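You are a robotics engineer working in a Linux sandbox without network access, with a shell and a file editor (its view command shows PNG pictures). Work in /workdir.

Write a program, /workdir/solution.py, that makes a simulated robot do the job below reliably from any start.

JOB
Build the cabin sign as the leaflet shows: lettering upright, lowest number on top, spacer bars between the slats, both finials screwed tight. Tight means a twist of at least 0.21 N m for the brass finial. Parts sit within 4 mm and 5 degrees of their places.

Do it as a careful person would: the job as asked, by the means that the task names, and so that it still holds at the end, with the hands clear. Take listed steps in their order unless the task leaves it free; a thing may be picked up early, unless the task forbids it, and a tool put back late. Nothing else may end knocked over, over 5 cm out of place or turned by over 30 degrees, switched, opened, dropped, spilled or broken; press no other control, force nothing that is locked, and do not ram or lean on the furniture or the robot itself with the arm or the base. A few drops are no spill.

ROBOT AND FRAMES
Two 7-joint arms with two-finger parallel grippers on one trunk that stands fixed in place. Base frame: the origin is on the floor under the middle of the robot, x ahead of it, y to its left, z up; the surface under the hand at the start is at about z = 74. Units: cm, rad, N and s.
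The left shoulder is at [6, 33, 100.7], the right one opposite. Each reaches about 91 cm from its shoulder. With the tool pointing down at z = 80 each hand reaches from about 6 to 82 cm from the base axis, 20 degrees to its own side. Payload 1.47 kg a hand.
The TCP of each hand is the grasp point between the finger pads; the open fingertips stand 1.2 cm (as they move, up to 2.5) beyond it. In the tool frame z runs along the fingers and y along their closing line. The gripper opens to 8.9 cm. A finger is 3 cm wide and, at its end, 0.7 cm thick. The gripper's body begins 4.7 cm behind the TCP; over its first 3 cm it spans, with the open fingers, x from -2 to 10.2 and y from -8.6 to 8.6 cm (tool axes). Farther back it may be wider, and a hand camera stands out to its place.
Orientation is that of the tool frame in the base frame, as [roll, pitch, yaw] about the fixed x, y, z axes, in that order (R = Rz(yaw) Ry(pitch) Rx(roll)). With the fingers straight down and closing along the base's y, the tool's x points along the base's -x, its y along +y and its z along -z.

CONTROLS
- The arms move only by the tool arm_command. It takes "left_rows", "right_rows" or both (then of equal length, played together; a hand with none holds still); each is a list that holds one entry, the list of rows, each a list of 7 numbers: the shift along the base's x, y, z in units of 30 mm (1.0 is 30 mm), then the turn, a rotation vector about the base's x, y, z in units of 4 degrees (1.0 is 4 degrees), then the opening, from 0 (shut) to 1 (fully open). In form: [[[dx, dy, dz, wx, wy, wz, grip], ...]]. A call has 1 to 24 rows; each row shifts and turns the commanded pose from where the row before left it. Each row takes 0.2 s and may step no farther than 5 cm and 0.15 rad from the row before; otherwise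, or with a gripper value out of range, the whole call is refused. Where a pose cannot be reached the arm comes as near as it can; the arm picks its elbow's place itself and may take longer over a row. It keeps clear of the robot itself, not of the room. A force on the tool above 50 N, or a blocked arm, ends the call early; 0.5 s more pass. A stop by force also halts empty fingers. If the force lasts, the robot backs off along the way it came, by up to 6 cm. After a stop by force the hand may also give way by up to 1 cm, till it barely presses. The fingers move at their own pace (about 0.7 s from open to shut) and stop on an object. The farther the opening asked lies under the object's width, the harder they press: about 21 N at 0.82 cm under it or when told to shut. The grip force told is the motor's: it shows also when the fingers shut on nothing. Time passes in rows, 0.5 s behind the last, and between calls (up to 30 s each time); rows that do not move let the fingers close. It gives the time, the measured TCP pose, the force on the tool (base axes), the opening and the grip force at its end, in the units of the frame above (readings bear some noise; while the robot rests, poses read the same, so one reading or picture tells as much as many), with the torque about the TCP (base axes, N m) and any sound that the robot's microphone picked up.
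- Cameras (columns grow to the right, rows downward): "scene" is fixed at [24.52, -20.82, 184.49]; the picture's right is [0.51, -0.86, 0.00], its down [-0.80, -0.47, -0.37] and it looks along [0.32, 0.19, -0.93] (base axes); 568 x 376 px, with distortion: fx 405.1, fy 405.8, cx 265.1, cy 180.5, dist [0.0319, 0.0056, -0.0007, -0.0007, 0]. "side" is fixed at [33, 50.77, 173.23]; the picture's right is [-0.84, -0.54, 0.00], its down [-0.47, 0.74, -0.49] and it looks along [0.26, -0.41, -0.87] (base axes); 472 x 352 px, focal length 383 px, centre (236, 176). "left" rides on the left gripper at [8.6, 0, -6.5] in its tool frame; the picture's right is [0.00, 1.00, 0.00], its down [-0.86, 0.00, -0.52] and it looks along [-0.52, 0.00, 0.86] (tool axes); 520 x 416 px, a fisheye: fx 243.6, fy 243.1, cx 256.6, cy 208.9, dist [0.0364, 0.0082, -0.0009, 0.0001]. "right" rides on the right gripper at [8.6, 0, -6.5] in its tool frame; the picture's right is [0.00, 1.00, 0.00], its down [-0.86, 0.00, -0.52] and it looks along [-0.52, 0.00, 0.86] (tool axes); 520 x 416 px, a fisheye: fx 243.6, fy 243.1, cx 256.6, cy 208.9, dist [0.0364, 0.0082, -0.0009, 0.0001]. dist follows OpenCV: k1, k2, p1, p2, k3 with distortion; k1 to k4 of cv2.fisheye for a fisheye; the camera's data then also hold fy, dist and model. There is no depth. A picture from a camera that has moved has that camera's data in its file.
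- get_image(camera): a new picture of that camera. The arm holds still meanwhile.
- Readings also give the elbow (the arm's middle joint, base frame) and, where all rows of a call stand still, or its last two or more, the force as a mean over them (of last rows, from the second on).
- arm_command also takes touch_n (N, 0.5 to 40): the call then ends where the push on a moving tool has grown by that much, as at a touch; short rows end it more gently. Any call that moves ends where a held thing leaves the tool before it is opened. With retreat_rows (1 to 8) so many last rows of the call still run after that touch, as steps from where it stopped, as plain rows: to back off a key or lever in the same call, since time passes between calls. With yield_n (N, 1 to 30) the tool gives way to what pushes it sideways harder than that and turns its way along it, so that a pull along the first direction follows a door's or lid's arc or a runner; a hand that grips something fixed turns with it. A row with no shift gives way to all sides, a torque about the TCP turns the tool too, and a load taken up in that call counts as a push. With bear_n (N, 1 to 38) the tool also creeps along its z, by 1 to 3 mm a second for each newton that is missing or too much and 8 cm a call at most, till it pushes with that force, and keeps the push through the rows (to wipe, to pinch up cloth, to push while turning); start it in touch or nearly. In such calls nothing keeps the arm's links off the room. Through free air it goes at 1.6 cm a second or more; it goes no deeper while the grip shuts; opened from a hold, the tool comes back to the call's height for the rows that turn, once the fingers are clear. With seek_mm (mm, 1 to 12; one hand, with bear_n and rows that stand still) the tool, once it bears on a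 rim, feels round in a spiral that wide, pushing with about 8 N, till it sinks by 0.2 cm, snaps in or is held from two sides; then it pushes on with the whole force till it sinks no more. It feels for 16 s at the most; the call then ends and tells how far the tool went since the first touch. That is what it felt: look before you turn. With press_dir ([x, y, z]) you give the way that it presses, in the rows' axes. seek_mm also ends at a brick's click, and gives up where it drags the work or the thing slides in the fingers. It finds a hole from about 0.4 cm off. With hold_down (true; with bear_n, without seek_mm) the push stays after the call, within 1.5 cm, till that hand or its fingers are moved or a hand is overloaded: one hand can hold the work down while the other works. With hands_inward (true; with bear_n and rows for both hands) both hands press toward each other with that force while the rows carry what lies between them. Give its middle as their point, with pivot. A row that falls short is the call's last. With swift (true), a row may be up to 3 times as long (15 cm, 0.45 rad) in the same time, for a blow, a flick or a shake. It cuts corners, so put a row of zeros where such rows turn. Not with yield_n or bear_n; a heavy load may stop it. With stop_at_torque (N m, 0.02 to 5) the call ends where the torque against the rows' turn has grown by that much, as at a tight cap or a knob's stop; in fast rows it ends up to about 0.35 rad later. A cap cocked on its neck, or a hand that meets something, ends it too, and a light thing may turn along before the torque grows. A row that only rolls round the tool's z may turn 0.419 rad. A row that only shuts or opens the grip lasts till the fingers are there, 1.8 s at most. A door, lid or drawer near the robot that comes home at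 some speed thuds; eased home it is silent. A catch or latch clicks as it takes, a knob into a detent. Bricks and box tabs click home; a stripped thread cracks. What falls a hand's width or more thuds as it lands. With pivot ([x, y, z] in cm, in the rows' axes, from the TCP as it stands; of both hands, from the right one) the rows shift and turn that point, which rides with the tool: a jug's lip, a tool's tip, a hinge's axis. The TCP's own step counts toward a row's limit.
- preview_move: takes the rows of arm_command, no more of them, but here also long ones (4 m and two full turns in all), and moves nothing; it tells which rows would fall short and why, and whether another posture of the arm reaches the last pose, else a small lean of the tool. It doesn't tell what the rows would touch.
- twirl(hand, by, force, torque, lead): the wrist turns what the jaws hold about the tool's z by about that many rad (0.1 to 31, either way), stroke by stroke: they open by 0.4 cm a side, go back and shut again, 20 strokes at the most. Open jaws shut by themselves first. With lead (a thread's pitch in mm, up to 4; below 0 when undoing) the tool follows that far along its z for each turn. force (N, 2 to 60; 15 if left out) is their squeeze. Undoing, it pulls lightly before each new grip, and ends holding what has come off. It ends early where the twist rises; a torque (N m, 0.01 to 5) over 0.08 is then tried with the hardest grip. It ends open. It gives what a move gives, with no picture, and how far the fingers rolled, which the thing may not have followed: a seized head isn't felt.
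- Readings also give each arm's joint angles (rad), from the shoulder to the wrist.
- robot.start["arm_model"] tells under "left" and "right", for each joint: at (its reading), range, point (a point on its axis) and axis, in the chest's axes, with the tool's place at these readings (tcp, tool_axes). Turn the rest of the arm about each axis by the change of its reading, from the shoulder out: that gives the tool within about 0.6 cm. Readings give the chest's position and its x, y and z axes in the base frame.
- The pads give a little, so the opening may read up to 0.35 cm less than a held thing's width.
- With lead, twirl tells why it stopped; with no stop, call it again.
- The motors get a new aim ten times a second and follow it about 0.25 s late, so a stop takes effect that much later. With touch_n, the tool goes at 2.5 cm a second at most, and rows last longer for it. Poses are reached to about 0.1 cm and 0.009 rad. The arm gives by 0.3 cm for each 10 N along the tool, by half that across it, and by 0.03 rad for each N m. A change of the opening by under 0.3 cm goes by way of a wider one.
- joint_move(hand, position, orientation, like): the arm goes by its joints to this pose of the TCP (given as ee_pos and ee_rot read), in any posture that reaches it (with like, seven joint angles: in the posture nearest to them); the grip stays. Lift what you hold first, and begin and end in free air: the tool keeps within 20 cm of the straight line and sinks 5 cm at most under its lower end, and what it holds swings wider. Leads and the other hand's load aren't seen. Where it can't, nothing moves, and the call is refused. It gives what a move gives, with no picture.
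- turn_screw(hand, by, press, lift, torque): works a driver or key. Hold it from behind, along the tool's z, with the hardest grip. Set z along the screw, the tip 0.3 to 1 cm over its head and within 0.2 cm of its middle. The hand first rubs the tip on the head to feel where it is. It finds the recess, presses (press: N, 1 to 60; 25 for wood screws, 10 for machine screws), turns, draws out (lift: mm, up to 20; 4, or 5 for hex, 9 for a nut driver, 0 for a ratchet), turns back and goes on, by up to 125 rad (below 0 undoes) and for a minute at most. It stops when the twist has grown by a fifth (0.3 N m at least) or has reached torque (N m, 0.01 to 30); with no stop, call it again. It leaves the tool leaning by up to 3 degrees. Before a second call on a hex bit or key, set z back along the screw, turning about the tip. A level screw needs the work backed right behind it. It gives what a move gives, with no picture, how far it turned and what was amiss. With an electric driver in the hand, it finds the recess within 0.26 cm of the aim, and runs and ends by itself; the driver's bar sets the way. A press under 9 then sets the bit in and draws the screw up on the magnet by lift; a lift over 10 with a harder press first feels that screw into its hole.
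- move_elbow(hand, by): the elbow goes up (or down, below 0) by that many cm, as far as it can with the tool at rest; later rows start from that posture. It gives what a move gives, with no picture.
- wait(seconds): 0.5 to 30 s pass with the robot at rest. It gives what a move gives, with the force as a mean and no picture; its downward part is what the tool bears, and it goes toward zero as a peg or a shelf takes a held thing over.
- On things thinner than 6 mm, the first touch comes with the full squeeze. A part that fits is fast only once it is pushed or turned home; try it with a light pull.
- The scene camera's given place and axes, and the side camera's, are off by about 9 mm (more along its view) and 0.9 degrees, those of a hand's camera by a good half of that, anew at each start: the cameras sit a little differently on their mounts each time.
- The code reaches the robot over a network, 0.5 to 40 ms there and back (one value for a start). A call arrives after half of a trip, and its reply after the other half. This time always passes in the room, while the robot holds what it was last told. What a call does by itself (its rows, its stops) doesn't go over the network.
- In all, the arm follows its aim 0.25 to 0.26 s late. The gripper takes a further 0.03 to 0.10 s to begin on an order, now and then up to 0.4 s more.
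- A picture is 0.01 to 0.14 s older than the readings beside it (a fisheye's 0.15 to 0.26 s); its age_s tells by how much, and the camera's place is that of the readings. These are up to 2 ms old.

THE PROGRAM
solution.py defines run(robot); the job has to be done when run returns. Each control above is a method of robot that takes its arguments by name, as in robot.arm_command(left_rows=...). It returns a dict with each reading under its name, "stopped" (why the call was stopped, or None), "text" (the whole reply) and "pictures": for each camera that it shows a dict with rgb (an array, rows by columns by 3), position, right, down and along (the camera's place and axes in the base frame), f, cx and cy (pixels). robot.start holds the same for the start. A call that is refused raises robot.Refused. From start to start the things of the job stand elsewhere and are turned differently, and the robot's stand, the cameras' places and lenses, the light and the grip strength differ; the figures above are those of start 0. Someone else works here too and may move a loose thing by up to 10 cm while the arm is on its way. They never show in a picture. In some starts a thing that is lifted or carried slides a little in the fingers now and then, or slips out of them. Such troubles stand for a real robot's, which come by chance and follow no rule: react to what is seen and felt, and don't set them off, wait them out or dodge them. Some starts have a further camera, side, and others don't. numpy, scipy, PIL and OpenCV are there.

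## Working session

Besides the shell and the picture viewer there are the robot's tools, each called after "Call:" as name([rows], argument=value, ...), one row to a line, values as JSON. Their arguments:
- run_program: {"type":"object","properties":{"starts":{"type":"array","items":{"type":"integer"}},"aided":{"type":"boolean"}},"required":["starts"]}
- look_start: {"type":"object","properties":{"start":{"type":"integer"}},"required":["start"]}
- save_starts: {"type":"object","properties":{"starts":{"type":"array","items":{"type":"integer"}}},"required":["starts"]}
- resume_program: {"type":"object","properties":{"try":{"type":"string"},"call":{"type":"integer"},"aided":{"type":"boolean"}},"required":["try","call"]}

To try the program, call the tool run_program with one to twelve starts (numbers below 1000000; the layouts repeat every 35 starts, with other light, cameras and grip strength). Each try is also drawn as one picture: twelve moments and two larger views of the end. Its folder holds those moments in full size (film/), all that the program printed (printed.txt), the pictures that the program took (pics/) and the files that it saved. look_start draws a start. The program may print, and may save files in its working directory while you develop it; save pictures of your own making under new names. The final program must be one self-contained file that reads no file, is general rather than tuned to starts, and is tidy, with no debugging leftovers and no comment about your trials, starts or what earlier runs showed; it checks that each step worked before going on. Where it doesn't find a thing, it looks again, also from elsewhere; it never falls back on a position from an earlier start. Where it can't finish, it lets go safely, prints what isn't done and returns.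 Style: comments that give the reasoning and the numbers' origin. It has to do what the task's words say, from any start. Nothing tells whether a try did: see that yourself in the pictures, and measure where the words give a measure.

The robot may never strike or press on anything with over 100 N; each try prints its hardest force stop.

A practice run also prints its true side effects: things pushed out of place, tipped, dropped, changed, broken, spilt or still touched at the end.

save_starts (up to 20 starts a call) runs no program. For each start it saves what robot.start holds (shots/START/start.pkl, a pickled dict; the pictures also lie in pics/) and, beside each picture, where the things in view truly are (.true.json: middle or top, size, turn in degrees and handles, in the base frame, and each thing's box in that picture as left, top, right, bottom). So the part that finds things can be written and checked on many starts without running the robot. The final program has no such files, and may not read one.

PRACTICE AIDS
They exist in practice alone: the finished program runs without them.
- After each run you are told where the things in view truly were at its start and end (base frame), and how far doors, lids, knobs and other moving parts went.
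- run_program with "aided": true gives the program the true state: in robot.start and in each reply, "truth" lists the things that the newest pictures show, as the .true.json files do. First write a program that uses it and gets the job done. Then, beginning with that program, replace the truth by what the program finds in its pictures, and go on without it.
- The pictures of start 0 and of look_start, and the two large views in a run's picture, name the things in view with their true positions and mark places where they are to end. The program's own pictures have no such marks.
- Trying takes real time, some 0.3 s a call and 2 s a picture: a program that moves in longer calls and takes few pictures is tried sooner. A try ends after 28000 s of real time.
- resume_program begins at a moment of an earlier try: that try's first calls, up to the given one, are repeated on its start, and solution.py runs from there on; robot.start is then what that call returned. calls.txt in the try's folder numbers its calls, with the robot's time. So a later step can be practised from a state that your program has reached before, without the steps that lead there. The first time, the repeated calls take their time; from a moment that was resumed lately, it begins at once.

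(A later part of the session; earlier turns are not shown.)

```bash
cd /workdir && cat src/h_find.py
```

```text
# --------------------------------------------------------------------------------------
# Finding a thing from nothing: by its colour in several pictures, then by its edges.
# --------------------------------------------------------------------------------------
RANDOM = np.random.default_rng(0)
# A board is covered by what lies on it, so it is sought as all of these together.
COVERED = {"slat board": ("board", "pine", "red", "green", "blue"),
           "spacer board": ("board", "pine", "cream", "brass")}
HEAVY = ("plinth", *COVERED)  # these always lie flat on the table


class Region:
    """Where a thing is sought: between two corners, but not in the furniture, and not in pixels
    that show one of the decoys. Both are lists of boxes."""

    def __init__(self, low, high, furniture=(), decoys=()):
        self.low, self.high = low, high
        self.furniture, self.decoys = Boxes(furniture), Boxes(decoys)

    def holds(self, points):
        # The furniture's boxes have a margin, and a part on the table may have rolled into it.
        margin = np.where(points[:, 2] < TABLE_Z + 2, 2.5, 0.5)
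        return (((points[:, :2] > self.low) & (points[:, :2] < self.high)).all(1)
                & (self.furniture.distance(points) > -margin))

    def misleads(self, view):
        depth = view.depth(self.decoys)
        return (depth < 500) & (view.eye[2] + depth * (view.camera.rays @ view.T[2, :3]) > TABLE_Z)


class Hull:
    """Tells how likely points in space are inside something of a colour: such points have
    that colour in every picture. Pixels that show known things of the colour don't count."""

    def __init__(self, kind, views, known, region):
        colours = COVERED.get(kind, [SHAPES[kind].colour])
        alike = [thing for thing in known if kind in COVERED or thing.shape.colour in colours]
        self.views, self.region, self.maps = views, region, []
        for view in views:
            fresh = (view.free > 60) & (view.depth(view.boxes(alike, 0.3)) > 500)
            fresh = cv2.resize(np.float32(fresh & ~region.misleads(view)), view.camera.size)
            chance = sum(view.chance[colour] for colour in colours)
            if kind in SLATS:  # with its cream lettering
                chance += view.chance["cream"] * np.minimum(4 * cv2.blur(chance, (15, 15)), 1)
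            self.maps.append(np.dstack([fresh * chance, fresh]))

    def __call__(self, points):
        total = sum(sample(both, view.project(points)) for view, both in zip(self.views, self.maps))
        return (total[..., 0] / np.maximum(total[..., 1] + 0.2, 2)) ** 2

    def seeds(self, heights, radius):
        """Likely points on the rays of pixels of the colour, at these heights, but for those
        amid a patch wider than the radius."""
        points = []
        for view, both in zip(self.views, self.maps):
            rays = view.camera.rays @ view.T[:3, :3].T
            rays = rays[(cv2.resize(both[..., 0], view.free.shape[::-1]) > 0.5) & (rays[..., 2] < -0.2)]
            if len(rays):
                rays = RANDOM.choice(rays, len(heights))
                points += list(view.eye + rays * ((heights - view.eye[2]) / rays[:, 2])[:, None])
        points = np.reshape(points, (-1, 3))
        points = points[self.region.holds(points)]
        points = points[self(points) > 0.3]
        around = radius * np.array([heading(k * np.pi / 3) for k in range(6)])
        return points[self(points) - self(points[:, None] + around).mean(1) > 0.25]


def probes(kind):
    """For a thing lying along x: points inside it, beside it and beyond its ends."""
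    length, width = np.sort(SHAPES[kind].half)[:0:-1]
    if kind in SLATS:
        width = 1.2  # between standing and lying flat
    xs = np.linspace(-1, 1, 11) * max(length - 0.5, 0.5)
    rows = np.linspace(-1, 1, 3) * (width - 0.8) if width > 1.5 else [0]
    return (np.array([(x, y, 0) for x in xs for y in rows]),
            np.array([(x, side * (width + 1.3), 0) for x in xs[1::2] for side in (-1, 1)]),
            np.array([(end * (length + 1.2), y, 0) for end in (-1, 1) for y in rows]))


def candidates(kind, hull, count):
    """The best few places for a thing, as poses with x along it: lines through pairs of
    likely points, bred for a few generations."""
    flat = kind in HEAVY
    half = np.sort(SHAPES[kind].half)
    lowest = TABLE_Z + half[0]
    seeds = hull.seeds(lowest + (0 if flat else 22) * RANDOM.random(2500) ** 3, half[1] + 3)
    if len(seeds) < 2:
        return []
    a, b = RANDOM.choice(seeds, 80000), RANDOM.choice(seeds, 80000)
    fitting = np.flatnonzero((norm(a - b) > 0.8 * half[2]) & (norm(a - b) < 2 * half[2]))[:2500]
    lines = np.stack([(a + b) / 2, unit(a - b)], 1)[fitting]
    inside, beside, beyond = probes(kind)
    spots = np.vstack([inside, beside, beyond])
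    worth = np.concatenate([np.full(len(group), share / len(group))
                            for group, share in ((inside, 1), (beside, -0.8), (beyond, -0.25))])
    for spread in (1.5, 1.2, 0.9, 0.6, 0.4, 0.25, 0.15, 0):
        middle, along = lines[:, None, 0], lines[:, None, 1]
        across = unit(np.cross(Z + 0.01 * X, along))
        score = hull(middle + spots[:, :1] * along + spots[:, 1:2] * across) @ worth
        score -= np.maximum(lowest - 0.3 - middle[:, 0, 2] + half[2] * np.abs(along[:, 0, 2]), 0)
        best = []
        while len(best) < (3 * count if spread > 0.5 else count) and score.max(initial=-1) > 0.1:
            best.append(lines[score.argmax()])
            off = lines[:, 0] - best[-1][0]
            score[(norm(np.cross(off, best[-1][1])) < half[1] + 0.7) & (norm(off) < half[2] / 2 + 2)
                  & (half[2] * norm(np.cross(lines[:, 1], best[-1][1])) < 4)] = -1
        if not best or not spread:
            return [pose(middle, axes(np.cross(along, np.cross(Z + 0.01 * X, along)), along))
                    for middle, along in best]
        noise = RANDOM.normal(0, spread, (len(best), 30, 2, 3)) * [1, 1, 0 if flat else 0.7]
        noise[:, 0], noise[:, :, 1] = 0, noise[:, :, 1] / half[2]
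        noise *= RANDOM.random((len(best), 30, 2, 1))
        lines = np.array(best)[:, None] + noise
        lines[:, 1:, 0] += lines[:, 1:, 1] * RANDOM.normal(0, spread, (len(best), 29, 1))
        lines = lines.reshape(-1, 2, 3)
        lines[:, 1] = unit(lines[:, 1])


def attitudes(kind, T):
    """The ways in which a thing may lie along a candidate's line."""
    def turned(*vectors):
        return [T @ pose(turn=rot(np.multiply(vector, DEG))) for vector in vectors]

    if kind == "post":
        return [U @ pose(end * 0.5 * X, rot(end * 90 * DEG * Y))
                for U in turned(0 * X, 30 * X, 60 * X) for end in (-1, 1)]
    if kind == "finial":
        return [pose(T[:3, 3])] + [pose(T[:3, 3], axes(heading(k * np.pi / 4), Z)) for k in range(8)]
    if kind in SLATS:
        return turned(0 * X, 90 * X, 60 * X, 120 * X)
    return turned(*{"plinth": [0 * X], "spacer": [0 * X], "rail": [0 * X, 25 * X, -25 * X, 90 * X]}
                  .get(kind, [0 * Z, 180 * Z]))


def colouring(board, views, known):
    """What a board's colours add to its merit: its pine pieces should show. The two boards have
    the same outline, so the first is told by the slats, whose paint covers 40 % of it."""
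    def share(colours, points):
        return np.mean([sum(sample(view.chance[colour], view.project(carry(board.T, points)))
                            for colour in colours) for view in views])

    pine = share(["pine"], [middle + half * (0, y, 1) for middle, half, _ in board.shape.boxes[1:]
                            for y in np.linspace(-0.9, 0.9, 13)])
    paint = share(["red", "green", "blue"], np.mgrid[-14:15:2, -8:9, 2:3].reshape(3, -1).T)
    return pine / 2 - (0 if known else 2 * max(0.25 - paint, 0))


def best_views(T, views, count=4):
    spots = carry(T, 6 * CORNERS)
    return sorted(views, key=lambda view: -view.sees(spots)[1].mean() / norm(view.eye - T[:3, 3]))[:count]


def surface(thing):
    """Points all over a thing, but for the tenon of a post that stands in a mortise."""
    points = skin_of(thing.kind, 0.6)
    if thing.kind == "post" and thing.T[2, 2] > 0.95:
        points = points[points[:, 2] > -POST_HEIGHT / 2 - 0.1]
    return carry(thing.T, points)


def footing(thing, known):
    """The gap between a thing and what is nearest to it; below 0 it has sunk in."""
    points = surface(thing)
    boxes = Boxes([box for other in known for box in other.boxes()])
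    return min(points[:, 2].min() - TABLE_Z, boxes.distance(points).min())


def balanced(thing, known):
    """Whether a level thing is borne on all sides of its middle."""
    points = surface(thing)
    gaps = Boxes([box for other in known for box in other.boxes()]).distance(points)
    borne = (np.minimum(gaps, points[:, 2] - TABLE_Z) < 0.1) & (points[:, 2] < points[:, 2].min() + 0.1)
    feet = carry(inv(thing.T), points[borne])[:, np.abs(thing.T[2, :3]) < 0.5]
    return (feet > -0.3).any(0).all() and (feet < 0.3).any(0).all()


def laid_level(thing, known):
    """A copy of a thing that rests level on the nearest surface that can bear it, or None."""
    R = thing.T[:3, :3]
    k = np.abs(R[2]).argmax()
    tilt = np.cross(R[:, k] * np.sign(R[2, k]), Z)
    if norm(tilt) > 0.45 or (thing.kind == "finial" and R[2, 2] < 0.7):
        return None
    copy = Thing(thing.kind, pose(thing.T[:3, 3], rot(unit(tilt) * np.arcsin(norm(tilt))) @ R))
    copy.level, start, bottom = True, copy.T, surface(copy)[:, 2].min()
    tops = {round(T[2, 3] + np.abs(T[2, :3]) @ half, 2) for other in known
            for T, half in other.boxes() if other.level and thing.kind not in HEAVY}
    for top in sorted({TABLE_Z, *tops}, key=lambda z: abs(z - bottom)):
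        copy.local = shifted(start, (top - bottom) * Z)
        if thing.kind in HEAVY or (abs(top - bottom) < 1.5 and footing(copy, known) > -0.2
                                   and balanced(copy, known)):
            return copy
    return None


def trial(kind, T, views, known):
    """Fits a thing from a first guess, freely and resting level. Returns the better outcome:
    its merit and the thing."""
    thing, outcomes = Thing(kind, T), []
    if kind not in HEAVY:
        fit([thing], views, known, (7, 4, 2.5))
        gap = footing(thing, known)
        # Things neither sink nor hover, and seldom lean.
        doubt = 0.08 + 0.5 * max(-0.3 - gap, 0) + 0.1 * np.clip(gap - 0.3, 0, 1)
        outcomes.append((support(thing, views, known) - doubt, thing))
    thing = laid_level(thing, known)
    if thing:
        fit([thing], views, known, (7, 4, 2.5) if kind in HEAVY else (4, 2.5))
        colours = colouring(thing, views, known) if kind in COVERED else 0
        outcomes.append((support(thing, views, known) + colours, thing))
    return max(outcomes, key=operator.itemgetter(0))


def find(kind, views, known, region, least=0.3):
    """The best supported thing of a kind in a region, or None."""
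    tried = [(least, None)]
    for T in candidates(kind, Hull(kind, views, known, region), 4):
        tried += [trial(kind, U, best_views(T, views), known) for U in attitudes(kind, T)]
        merit, thing = max(tried, key=operator.itemgetter(0))
        if merit > 0.6:
            break
    # A fit may have caught on a wrong edge; it is shaken a few times unless it is plainly right.
    for k in range(14):
        merit, thing = max(tried, key=operator.itemgetter(0))
        if thing is None or merit > 0.72:
            break
        half = thing.shape.half
        shake = RANDOM.normal(0, np.r_[0.4 + 0.1 * half, 1.0 / norm(half * (1 - np.eye(3)))])
        shake *= stiffness(thing) < 1e3
        if kind == "post" and k % 5 == 0:  # end for end, with its wood in the same place
            shake = np.r_[-TENON_LENGTH * Z, np.pi * X]
        T = thing.T @ pose(shake[:3], rot(shake[3:]))
        tried.append(trial(kind, T, best_views(thing.T, views), known))
    DEBUG.append((kind, np.round([m for m, _ in tried], 2)))
    return max(tried, key=operator.itemgetter(0))[1]


def face_samples(view, thing, points, normal, known, image):
    """An image's values at points on one face of a thing, and for each a weight: 0 where it is
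    hidden, and the more the more squarely and closely the face is seen."""
    T = view.place_of(thing)
    spots = carry(T, points + 0.05 * normal).reshape(-1, 3)
    uv, shown = view.sees(spots)
    shown &= view.boxes({thing, *known}).meet(view.eye, spots - view.eye) > 1
    facing = np.maximum(unit(view.eye - spots) @ T[:3, :3] @ normal - 0.3, 0)
    weight = shown * facing * 40 / np.maximum(norm(view.eye - spots), 20)
    return sample(image, uv).reshape(points.shape[:-1]), weight.reshape(points.shape[:-1])


def groove_signs(post, views, known):
    """For the post's four faces: how much darker the middle strip is than the two beside it
    (as a logarithm), and how well the face has been seen."""
    darker, seen = np.zeros(4), np.zeros(4)
    strips = np.array([-1.3, -1.0, -0.45, -0.15, 0.15, 0.45, 1.0, 1.3])
    points = np.array([[(POST_WIDTH / 2, y, z) for y in strips] for z in np.linspace(-8, 8, 17)])
    for view, k in itertools.product(views, range(4)):
        turn = rot(k * 90 * DEG * Z)
        light, weight = face_samples(view, post, points @ turn.T, turn[:, 0], known, view.brightness)
        weight = weight.min(1) / len(points)
        darker[k] += weight @ (np.minimum(light[:, :2].mean(1), light[:, 6:].mean(1)) - light[:, 2:6].mean(1))
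        seen[k] += weight.sum()
    return darker / (seen + 0.01), seen


def tenon_sense(post, views, known):
    """Above 0 if wood shows where a post's tenon should be and none round its stud, below 0 if
    it is the other way round. Of the spots that have no other wood behind them, 70 % or more
    look wooden on a tenon, and hardly any round a stud."""
    corners = np.array(list(itertools.product((-0.75, 0.75), (-0.75, 0.75), (0.7, 1.3, 1.9))))
    others = [other for other in known if other is not post]
    wooden = [other for other in others if other.shape.colour in ("wood", "board")]
    wood, seen = np.zeros(2), np.zeros(2)
    for view, (k, end) in itertools.product(views, enumerate((-1, 1))):
        T = view.place_of(post)
        spots = carry(T, end * (corners + POST_HEIGHT / 2 * Z))
        (uv, shown), rays = view.sees(spots), spots - view.eye
        shown &= ((view.boxes(others).meet(view.eye, rays) > 1)
                  & (view.boxes(wooden).meet(view.eye, rays) > 99)
                  & (Boxes([(T, post.shape.half + 0.15)]).meet(view.eye, rays) > 99)
                  & (np.abs(unit(np.cross(rays, T[:3, 2])) @ (view.eye - T[:3, 3])) > 0.5))
        wood[k] += (sample(view.chance["wood"], uv)[shown] - 0.3).sum()
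        seen[k] += shown.sum()
    return (wood / np.maximum(seen, 10)) @ (1, -1)


@functools.lru_cache(None)
def lettering(kind):
    """About how the middle 22 by 3 cm of a slat's face look, at 10 pixels to the cm."""
    face = np.zeros((31, 221), np.float32)
    number, name, name_to = SLATS[kind]
    for word, *ends in ((number, NUMBER_FROM, NUMBER_TO), (name, NAME_FROM, name_to)):
        ink = np.zeros((100, 500), np.uint8)
        cv2.putText(ink, word, (10, 80), cv2.FONT_HERSHEY_TRIPLEX, 2, 255, 4)
        x, y, width, height = cv2.boundingRect(ink)
        left, right = (round(110 + 10 * end) for end in ends)
        face[3:26, left:right] = cv2.resize(ink[y:y + height, x:x + width], (right - left, 23),
                                            interpolation=cv2.INTER_AREA)
    return blur(face, 1.5) - blur(face, 12)


def text_sense(slat, views, known):
    """How much better a slat's faces correlate with its lettering upright than upside down.
    That is 0.2 to 0.5 the one way or the other wherever enough of a face shows."""
    z, x = np.mgrid[1.5:-1.5:31j, -11:11:221j]
    points, text = np.dstack([x, np.full_like(x, -SLAT[1] / 2), z]), lettering(slat.kind)
    better = seen = 0.0
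    for view, side in itertools.product(views, (1, -1)):
        light, weight = face_samples(view, slat, points * [side, side, 1], -side * Y, known, view.brightness)
        if (weight[5:25] > 0).mean() > 0.4:
            light = np.clip(light - blur(light * weight, 12) / (blur(weight, 12) + 1e-6), -1, 1)
            upright, upturned = (cv2.matchTemplate(np.float32(light * weight), way[3:-3, 6:-6], cv2.TM_CCORR).max()
                                 for way in (text, np.flip(text)))
            scale = np.sqrt((light ** 2 * weight).sum() * (text ** 2 * weight).sum()) + 1e-6
            better += weight.mean() * (upright - upturned) / scale
            seen += weight.mean()
    return better / (seen + 0.03)


def orient(thing, views, known):
    """Settles what an outline leaves open: a post's ends and its grooved face, and a slat's
    upper edge. Returns whether the pictures show it."""
    if thing.kind == "post":
        sense = tenon_sense(thing, views, known)
        if sense < (-0.3 if thing.sure else -0.06):
            thing.local = thing.local @ pose(turn=rot(np.pi * X))
            thing.grooves = thing.grooves[[0, 3, 2, 1]]
        thing.tenon_seen = abs(sense) > 0.12 or (thing.tenon_seen and thing.sure)
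        # Grooves measure 0.14 or more, plain faces under 0.03.
        darker, seen = groove_signs(thing, views, known)
        evidence = (darker - 0.08) * np.minimum(seen, 0.2)
        thing.grooves = np.where(seen > 0.1, evidence, thing.grooves * thing.sure)
        if not thing.sure or evidence.max() > max(evidence[0], 0) + 0.008 or evidence[0] < -0.008:
            face = (evidence + 0.1 * thing.grooves).argmax()
            thing.local = thing.local @ pose(turn=rot(face * 90 * DEG * Z))
            thing.grooves = np.roll(thing.grooves, -face)
        DEBUG.append(("groove", darker, seen, "tenon", round(sense, 2)))
        return thing.tenon_seen and (evidence.max() > 0.008 or (evidence < -0.008).sum() == 3)
    if thing.kind in SLATS:
        sense = text_sense(thing, views, known)
        DEBUG.append(("text", sense))
        if sense < (-0.25 if thing.sure else -0.12):
            thing.local = thing.local @ pose(turn=rot(np.pi * X))
        return abs(sense) > 0.12
    return True


def track(thing, views, known):
    """Fits a thing anew from where it is believed to be. Returns whether it is there."""
    def judged(T, reaches=(), handicap=0):
        """The evidence for a pose, the pose, and the mean marks of all edges and of the ends.
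        Chance edges get marks of about 0.2."""
        thing.local = T
        if reaches:
            fit([thing], views, known, reaches)
        marks, _, at_end = edge_marks(thing, views, known)
        return ((marks - 0.2).sum() - handicap, thing.local, marks.sum() / (len(marks) + 4),
                (marks[at_end].sum() + 1) / (at_end.sum() + 2))

    before, evidence = thing.local, operator.itemgetter(0)
    best = judged(before, (4, 2.5, 1.5))
    DEBUG.append(("track", thing.kind, np.round([best[0], *best[2:]], 2)))
    if min(best[2:]) < 0.5:
        best = max(best, judged(before, (14, 9, 5, 2.5, 1.5), 3), key=evidence)
    if best[3] < 0.25 and not thing.built and thing.kind != "finial":
        # The sides of a bar fit just as well when it has been moved along its length.
        slid = max((judged(best[1] @ pose(s * thing.shape.long_axis), (4,))
                    for s in np.linspace(-10, 10, 26)), key=evidence)
        best = max(best, judged(slid[1], (2.5, 1.5), 6), key=evidence)
    DEBUG.append(("   ->", np.round([best[0], *best[2:]], 2), np.round(apart(before, best[1]), 3)))
    thing.local = best[1] if best[2] > 0.3 else before
    return best[2] > 0.3


def spot_stud(stud, rail, views):
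    """Moves a stud to where the pictures show a grey strip on the wood, near the rail's hole."""
    holes = carry(rail.T, [SPAN * X, -SPAN * X])
    holes[:, 2] = stud.T[2, 3]
    moves = np.mgrid[-0.8:0.8:21j, -0.8:0.8:21j, :1].reshape(3, -1).T
    tips, score = holes[norm(holes - stud.T[:3, 3]).argmin()] + moves, -2 * norm(moves)
    for view in views:
        side = 0.55 * unit(np.cross(Z, view.eye - stud.T[:3, 3]))
        for down, (aside, worth) in itertools.product((0.1, 0.6), ((0, 2), (side, -1), (-side, -1))):
            uv, shown = view.sees(tips + aside - down * Z)
            score += worth * sample(view.chance["steel"], uv) * (shown.mean() > 0.5)
    stud.local = pose(tips[score.argmax()])
```

```bash
cd /workdir && cat src/i_look.py src/j_grasp.py
```

```text
# --------------------------------------------------------------------------------------
# Taking the cameras to where they can see.
# --------------------------------------------------------------------------------------
KIT = ["slat board", "spacer board", "plinth", "red", "green", "blue", "finial", "finial",
       "spacer", "spacer", "spacer", "rail", "post", "post", "black"]  # the easiest to tell first
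# Views of the bench from 40 cm above it: the camera's x and y, its lean, and the picture's up.
# A camera sees 46 cm ahead and 60 cm to either side from there; three headings for each camera
# tell its mount's error from the things' places. The first views are placed from the robot's
# base, the others from the point between the boards.
FIRST_VIEWS = {"left": [((52, 22), (0, 0), 0), ((44, 30), (0, 0), -25)],
               "right": [((52, -23), (0, 0), 0), ((44, -30), (0, 0), 25)]}
BENCH_VIEWS = {"left": [((4, 2), (0.1, 0), -15), ((-4, 12), (0, 0.15), -75),
                        ((-2, 22), (0, 0), 80), ((-4, 42), (0, -0.1), -10)],
               "right": [((10, -16), (0.1, 0.1), 15), ((-4, -28), (0, 0), -80),
                         ((-4, -48), (0, 0.1), 80), ((-2, -50), (0.1, 0), 0)]}


class Lookout(Cell):
    def look(self, arm):
        arm.settle()
        return View(arm, self.robot.get_image(camera=arm.side)["pictures"][arm.side])

    def tour(self, stations, origin):
        """Pictures from those of the stations that a free hand can get to."""
        views = []
        for arm in self.arms:
            for place, lean, up in stations[arm.side] * (not arm.held):
                along = np.r_[lean, -1]
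                camera = pose(origin + (*place, TABLE_Z + 40), axes(along, np.cross(along, heading(up * DEG))))
                goal = camera @ inv(MOUNT)
                q, good = arm.chain.solve(goal)
                if good[0] and arm.chain.room(q)[0] > 0.05 and arm.clearance(q, self.obstacles(), FULL_GAP)[0] > 1:
                    with contextlib.suppress(NoWay):
                        self.travel(arm, goal, q[0])
                        arm.fingers(FULL_GAP)
                        views.append(self.look(arm))
        return views

    def aim_camera(self, arm, spots, distance, wish, keep_off=()):
        """Takes a camera to where it sees the spots from about this distance. wish gives the
        cost of each direction from the spots to the camera."""
        middle = np.mean(spots, 0)
        bearing, rise, far, roll = np.reshape(np.meshgrid(
            np.arange(0, 360, 20) * DEG, np.array([25, 40, 55, 72]) * DEG, [1, 1.25, 1.6],
            np.arange(0, 360, 45) * DEG), (4, -1))
        out = np.c_[np.cos(bearing) * np.cos(rise), np.sin(bearing) * np.cos(rise), np.sin(rise)]
        cameras = np.tile(np.eye(4), (len(out), 1, 1))
        cameras[:, :3, 3] = middle + distance * far[:, None] * out
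        # Tipped by 15 degrees, so that the spots show above the camera's own fingers.
        cameras[:, :3, :3] = Rotation.from_euler("ZYZ", np.c_[bearing, -np.pi / 2 - rise, roll]
                                                 ).as_matrix() @ rot(-15 * DEG * X)
        rays = unit((spots - cameras[:, None, :3, 3]) @ cameras[:, :3, :3])
        framed = (rays[..., 2] > 0.6) & (rays[..., 1] > -0.68) & (rays[..., 1] < 0.16)
        goals = cameras @ inv(MOUNT)
        q, good = arm.chain.solve(goals)
        cost = (wish(out) + 1.5 * far - 6 * framed.mean(1) + 0.12 * norm(q - arm.q)
                + 5 * arm.chain.cramped(q))
        # Round behind its shoulder, a hand is hemmed in by the robot's own stand.
        good &= (arm.chain.room(q) > 0.1) & (np.abs(q[:, 0]) < 1.5) & (goals[:, 0, 3] > 20)
        obstacles = self.obstacles(extra=[*self.bulk(arm.other), *keep_off])
        robot, choices = Boxes(arm.other.boxes()), []
        for k in sorted(np.flatnonzero(good), key=cost.item):
            if len(choices) < 25 and arm.clearance(q[k], obstacles, FULL_GAP, arm.load())[0] > 2.2:
                eye = cameras[k, :3, 3]
                choices.append((cost[k] + 6 * np.mean(robot.meet(eye, spots - eye) < 1), k))
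        for _, k in sorted(choices)[:6]:
            path = self.route(arm, q[k], self.obstacles(extra=self.bulk(arm.other)))
            if path:
                self.follow(arm, path, goals[k])
                return arm.fingers(FULL_GAP)
        raise NoWay(f"the {arm.side} camera cannot get a view")

    def circle(self, spots, distance, count, arms=(), rise=0.8, facing=(0, 0, 0)):
        """Pictures of some spots from different sides, by the free hands, the nearer first.
        rise is the sine of the wanted elevation, facing a side that is preferred."""
        middle, views = np.mean(spots, 0), []

        def wish(out):
            alike = [out @ unit(view.eye - middle) for view in views]
            return (4 * np.max([np.zeros(len(out)), *alike], 0) + 3 * np.abs(out[:, 2] - rise)
                    - 8 * np.minimum(out @ facing, 0.6))

        free = sorted((arm for arm in arms or self.arms if not arm.held), key=lambda arm: norm(arm.chain.shoulder - middle))
        for arm in free:
            with contextlib.suppress(NoWay):
                if len(views) < count and not arm.other.held and norm(arm.other.tool[:3, 3] - middle) < 45:
                    self.park(arm.other)
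                while len(views) < count:
                    self.aim_camera(arm, spots, distance, wish)
                    views.append(self.look(arm))
        if not views:
            raise Trouble("no camera can get a view")
        return views

    def bench(self, kind):
        """Where a part may lie. The leaflet has pictures of all of them, and the robot's stand,
        which shows beyond the table's front, looks black or blue."""
        T, half = self.room[-1]
        decoys = [(T @ pose((3.5, 0, 9)), half)]  # far enough up and back to spare what lies there
        if kind in ("black", "blue"):
            decoys.append(box_between((-60, -90, 0), (self.front + 2, 90, TABLE_Z + 0.1)))
        return Region(self.middle[:2] + (TABLE_FRONT - 4, -TABLE_HALF_WIDTH - 5),
                      self.middle[:2] + (TABLE_BACK - 8, TABLE_HALF_WIDTH + 5), self.room, decoys)

    def survey(self):
        """Finds the whole kit, and with it how the cameras sit on their mounts."""
        def heavy_things(views):
            # Until the cameras are known, edges are some pixels off, so any merit will do.
            found = []
            for kind in KIT[:3]:
                found.append(find(kind, views, found, Region((18, -65), (86, 65)), least=-1))
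                if not found[-1]:
                    raise Lost(f"the {kind} is nowhere to be seen")
            return found

        # A hand may start under a shelf of the rack, so it comes inward before it rises.
        for arm in self.arms:
            _, y, z = arm.tool[:3, 3]
            for way in ((np.clip(y, -35, 35) - y) * Y, max(TABLE_Z + 33 - z, 0) * Z):
                if norm(way) > 1:
                    arm.line(shifted(arm.tool, way), pace=0.5, touch_n=SNAG)
        views = self.tour(FIRST_VIEWS, RANDOM.normal(0, 1, 3))
        self.furnish(*(board.T for board in heavy_things(views)[:2]))
        views += self.tour(BENCH_VIEWS, self.middle)
        heavy = heavy_things(views)
        fit(heavy, views, heavy, (12, 9, 6, 4, 3, 2), calibrate=True)
        self.furnish(*(board.T for board in heavy[:2]))
        self.things, missing = [], []
        for kind in KIT:
            thing = find(kind, views, self.things, self.bench(kind))
            self.things += [thing] * bool(thing)
            missing += [Thing(kind, pose(self.middle))] * (not thing)
        fit(self.things, views, self.things, (3, 2), calibrate=True)
        for thing in self.things:  # what was found early may have been misled by things found since
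            self.question(thing, views)
        self.things += missing
        for thing in missing:
            self.seek(thing)
        self.furnish(self.named("slat board")[0].T, self.named("spacer board")[0].T)
        self.unseen = []
        # Slanting views tell a camera's error along its axis from its arm's error in height.
        for arm in self.arms[::-1]:
            with contextlib.suppress(Trouble):
                views += self.circle(carry(self.plinth.T, CORNERS * PLINTH / 2), 27, 2, [arm], rise=0.6)
        for thing in self.things:
            thing.sure = orient(thing, views, self.things) and thing.level
        fit(self.things, views, self.things, (4, 3, 2, 1.5), calibrate=True)

    def refind(self, thing, views, least=0.35):
        found = find(thing.kind, views, self.besides(thing), self.bench(thing.kind), least)
        if found:
            thing.local, thing.level = found.T, found.level
            thing.sure = orient(thing, views, self.things)
        return bool(found)

    def question(self, thing, views):
        """Replaces a find that the pictures support poorly by a better one, if there is one."""
        near = best_views(thing.T, views)
        if support(thing, near, self.things) < 0.6:
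            merit, _ = trial(thing.kind, thing.T, near, self.besides(thing))
            self.refind(thing, views, max(merit, 0.3))

    def review(self, views, wanted):
        """Brings all that the pictures show up to date. Returns whether the one wanted was seen."""
        def in_view(thing):
            return sum(view.sees(thing.skin())[1].mean() > 0.85
                       and norm(view.eye - thing.T[:3, 3]) < 55 for view in views) > 1

        before = {thing: thing.T for thing in self.things}
        shown = [thing for thing in self.things
                 if not thing.holder and not thing.built and (thing is wanted or in_view(thing))]
        lost = [thing for thing in shown
                if not track(thing, best_views(thing.T, views), self.things)]
        lost = [thing for thing in lost if not self.refind(thing, views)]
        for part in self.things:
            if part.built:  # it goes where the plinth goes
                part.local = self.plinth.T @ inv(before[self.plinth]) @ part.T
            elif apart(before[part], part.T)[0] > 0.5:
                part.sure = False
        for post in self.named("post", built=True):
            if in_view(post) and not track(post, views, self.things):
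                found = find("post", views, self.besides(post), self.bench("post"), 0.45)
                if found and norm(found.T[:3, 3] - post.T[:3, 3]) > 2:
                    post.local = found.T  # it has been knocked out, and nothing holds the bars
                    for part in self.things:
                        if part.built and (part is post or part.kind != "post"):
                            part.built = part.level = part.sure = False
        print("   review", wanted, wanted.T[:3, 3], wanted.level, "lost", *lost)
        return wanted not in lost

    def seek(self, thing):
        """Looks for a thing around where it was last. If it is not there, or is missed so often
        that it may be a phantom, the whole bench is searched. Returns the pictures."""
        ring = [thing.T[:3, 3] * [1, 1, 0] + TABLE_Z * Z + 15 * heading(k * np.pi / 3) for k in range(6)]
        views = self.circle(np.array(ring), 40, 3)
        if not self.review(views, thing) or thing.missed % 3 == 2:
            views += self.tour(FIRST_VIEWS, np.zeros(3)) + self.tour(BENCH_VIEWS, self.middle)
            self.question(thing, views)
            if not self.review(views, thing):
                raise Lost(f"the {thing} is nowhere to be seen")
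        return views

    def study(self, thing):
        """A closer look at a thing that leans, has moved, or has not shown its groove or text."""
        views = self.circle(carry(thing.T, CORNERS * thing.shape.half), 27, 3)
        merit, fitted = trial(thing.kind, thing.T, views, self.besides(thing))
        if merit > 0.35:
            thing.local, thing.level = fitted.T, fitted.level
        if self.refind(thing, views, max(merit + 0.03, 0.35)) or track(thing, views, self.things):
            orient(thing, views, self.things)
            thing.sure = True
        else:
            self.seek(thing)


# --------------------------------------------------------------------------------------
# Ways to hold each part.
# --------------------------------------------------------------------------------------
TIP_ROOM = 0.25  # the fingertips stop this short of what a part lies on
# The hand as balls (middle, radius), to tell quickly which two holds go together.
HAND_BALLS = np.array([(0, 0, 0.8, 2.1), (0, 0, -2, 2.5), (0, 3, -6.5, 3.3), (0, -3, -6.5, 3.3),
                       (0, 2, -11, 4.6), (0, -2, -11, 4.6), (0, 0, -17, 7), (0, 0, -25, 12),
                       (9.4, 0, -7.9, 3.0), (-4.5, 0, -10, 2.6)])


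def bar_holds(kind):
    """Holds across a bar, leaning along it: TCP, approach, closing line, width, how far the
    fingers reach past the bar's near face (the bite), and cost."""
    shape = SHAPES[kind]
    long, post = shape.long_axis, kind == "post"
    for face in (side * axis for axis in (X, Y, Z) if axis @ long == 0 for side in (1, -1)):
        closing = np.cross(face, long)
        width, height = 2 * shape.half @ np.abs(closing), shape.half @ np.abs(face)
        for lean, along in itertools.product(np.arange(-60, 61, 15) * DEG,
                                             (-4, -1, 2, 5) if post else (-10.7, -8, -3, 0, 3, 8, 10.7)):
            approach = -np.cos(lean) * face - np.sin(lean) * long
            # The fingers' lowest corner covers both sides of a post's groove, and stays
            # above the clips that the slats stand in.
            corner = max(TIP_ROOM - height, height - (3.0 if post else 2.1))
            back = (corner + TIP * np.cos(lean) + FINGER_HALF_WIDTH * abs(np.sin(lean)))
            middle = (corner + height) / 2
            point = along * long + middle * face - approach * (back - middle) / np.cos(lean)
            if post or abs(lean) < 0.8:
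                cost = lean ** 2 * (0.7 if post else 3) + (along / 8) ** 2
                yield point, approach, closing, width, height - corner, cost
        for lean in np.arange(-30, 31, 15)[:5 * post] * DEG:
            approach = -np.cos(lean) * long - np.sin(lean) * face
            yield (POST_HEIGHT / 2 - 0.5) * long + approach * -0.5, approach, closing, width, 2, 2 * lean ** 2


def finial_holds():
    """By the ball: along the axis, as the thread needs it, or aslant, to fetch it from far
    out or to stand it up. Aslant, the ball is near the fingers' corner, which spares the table.
    One that has rolled against something may only be taken by its two ends."""
    for bearing in np.arange(0, 360, 15) * DEG:
        out, closing = heading(bearing), heading(bearing + np.pi / 2)
        for lean in np.arange(0, 121, 15) * DEG:
            approach = -np.cos(lean) * Z - np.sin(lean) * out
            for deep, aside in ((1.5, 0.6), (1.5, -0.6)) if lean > 0.6 else ((1.1, 0),):
                point = aside * np.cross(closing, approach) - deep * approach
                yield point, approach, closing, 2 * BALL_RADIUS, 1, lean ** 2
        for aside in (0.6, -0.6):
            yield FINIAL_MIDDLE + aside * closing + 1.5 * out, -out, Z, BALL_HEIGHT + BALL_RADIUS, 1, 4


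class Holds:
    """All holds of a kind of part, as tool poses in the part's frame."""

    def __init__(self, kind):
        holds, points = [], skin_of(kind, 1.3)
        for point, approach, closing, width, *rest in finial_holds() if kind == "finial" else bar_holds(kind):
            for side in (1, -1):
                T = pose(point, axes(approach, side * np.cross(closing, approach)))
                if Boxes(hand_boxes(tenth(width))[8:]).distance(carry(inv(T), points)).min() > 0.6:
                    holds.append((T, width, *rest))
        self.T, self.width, self.bite, self.cost = map(np.array, zip(*holds))

    def beside(self, tool):
        """Which holds leave room for another hand with this pose in the part's frame."""
        middles, radii = HAND_BALLS[:, :3], HAND_BALLS[:, 3]
        own = middles @ self.T[:, :3, :3].transpose(0, 2, 1) + self.T[:, None, :3, 3]
        gaps = norm(own[:, :, None] - carry(tool, middles)) - radii[:, None] - radii
        return gaps.min((1, 2)) > 0.3


holds_of = functools.lru_cache(None)(Holds)


def square_up(thing):
    """Closing pads centre a part and turn two of its faces flat against them."""
    T, middle = thing.local, np.zeros(3)
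    if thing.kind != "finial" or abs(T[1, 2]) > 0.7:
        pinched = max((side * axis for axis in T[:3, :3].T for side in (1, -1)), key=Y.dot)
        turn = np.cross(pinched, Y)
        T = pose(1.2 * Z, rot(unit(turn) * np.arcsin(norm(turn)))) @ pose(-1.2 * Z) @ T
        middle = FINIAL_MIDDLE * (thing.kind == "finial")
    thing.local = shifted(T, -carry(T, middle)[1] * Y)


def straighten(finial, depth):
    """The camera beside the fingers sees well in which direction a finial's foot is, but its
    distance only to 0.4 cm and its lean to 3 degrees. Unless the pictures plainly say otherwise,
    the finial is taken to be straight, with its foot at this depth along the tool's z."""
    T, eye = finial.local, MOUNT[:3, 3]
    foot = carry(T, -BALL_HEIGHT * Z)
    if T[2, 2] < -np.cos(6 * DEG):
        if abs(foot[2] - depth) < 0.35:
            foot = eye + (foot - eye) * (depth - eye[2]) / (foot[2] - eye[2])
        finial.local = pose(foot - BALL_HEIGHT * Z, axes(-Z, T[:3, 0]))


def foot_depth(finial):
    return carry(finial.local, -BALL_HEIGHT * Z)[2]


class Place:
    """Where a part is to go: its pose, and from how high it comes straight down."""
    hover, screwed = 6.0, False

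    def __init__(self, local, cost=0.0):
        self.local, self.cost = local, cost

    @property
    def T(self):
        return self.local

    def tool(self, part, height):
        """The tool's pose that puts the part in its fingers so high above the place."""
        return shifted(self.T @ inv(part.local), height * Z)


class Joint(Place):
    """A place in the sign. It goes with the parts that are there already (mates): each offers
    a mortise, groove or stud at the point mouth of its own frame. The seat's pose is local,
    counted from midway between the mouths, and the part enters them from entry cm above it."""

    def __init__(self, mates, mouth, local, entry, screwed=False):
        super().__init__(local)
        self.mates, self.mouth, self.entry, self.screwed = mates, mouth, entry, screwed
        # What goes into the grooves has to pass the studs beside them first.
        self.hover = entry + (STUD_LENGTH if entry > STUD_LENGTH else 0) + 2.2

    @property
    def mouths(self):
        return np.array([carry(mate.T, self.mouth) for mate in self.mates])

    @property
    def T(self):
        mouths = self.mouths
        along = mouths[1] - mouths[0] if len(mouths) > 1 else self.mates[0].T[:3, 0]
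        return pose(mouths.mean(0), axes(Z, along)) @ self.local

    def misses(self, part):
        """How far from each mouth the spot of a part is that has to enter it."""
        return carry(part.T @ inv(shifted(self.T, self.entry * Z)), self.mouths) - self.mouths

    def seats(self, part):
        """Whether a part sits here within the job's 4 mm and 5 degrees."""
        shift, turn = apart(part.T, self.T)
        return shift < 0.4 and (turn < 5 * DEG or self.screwed)
```

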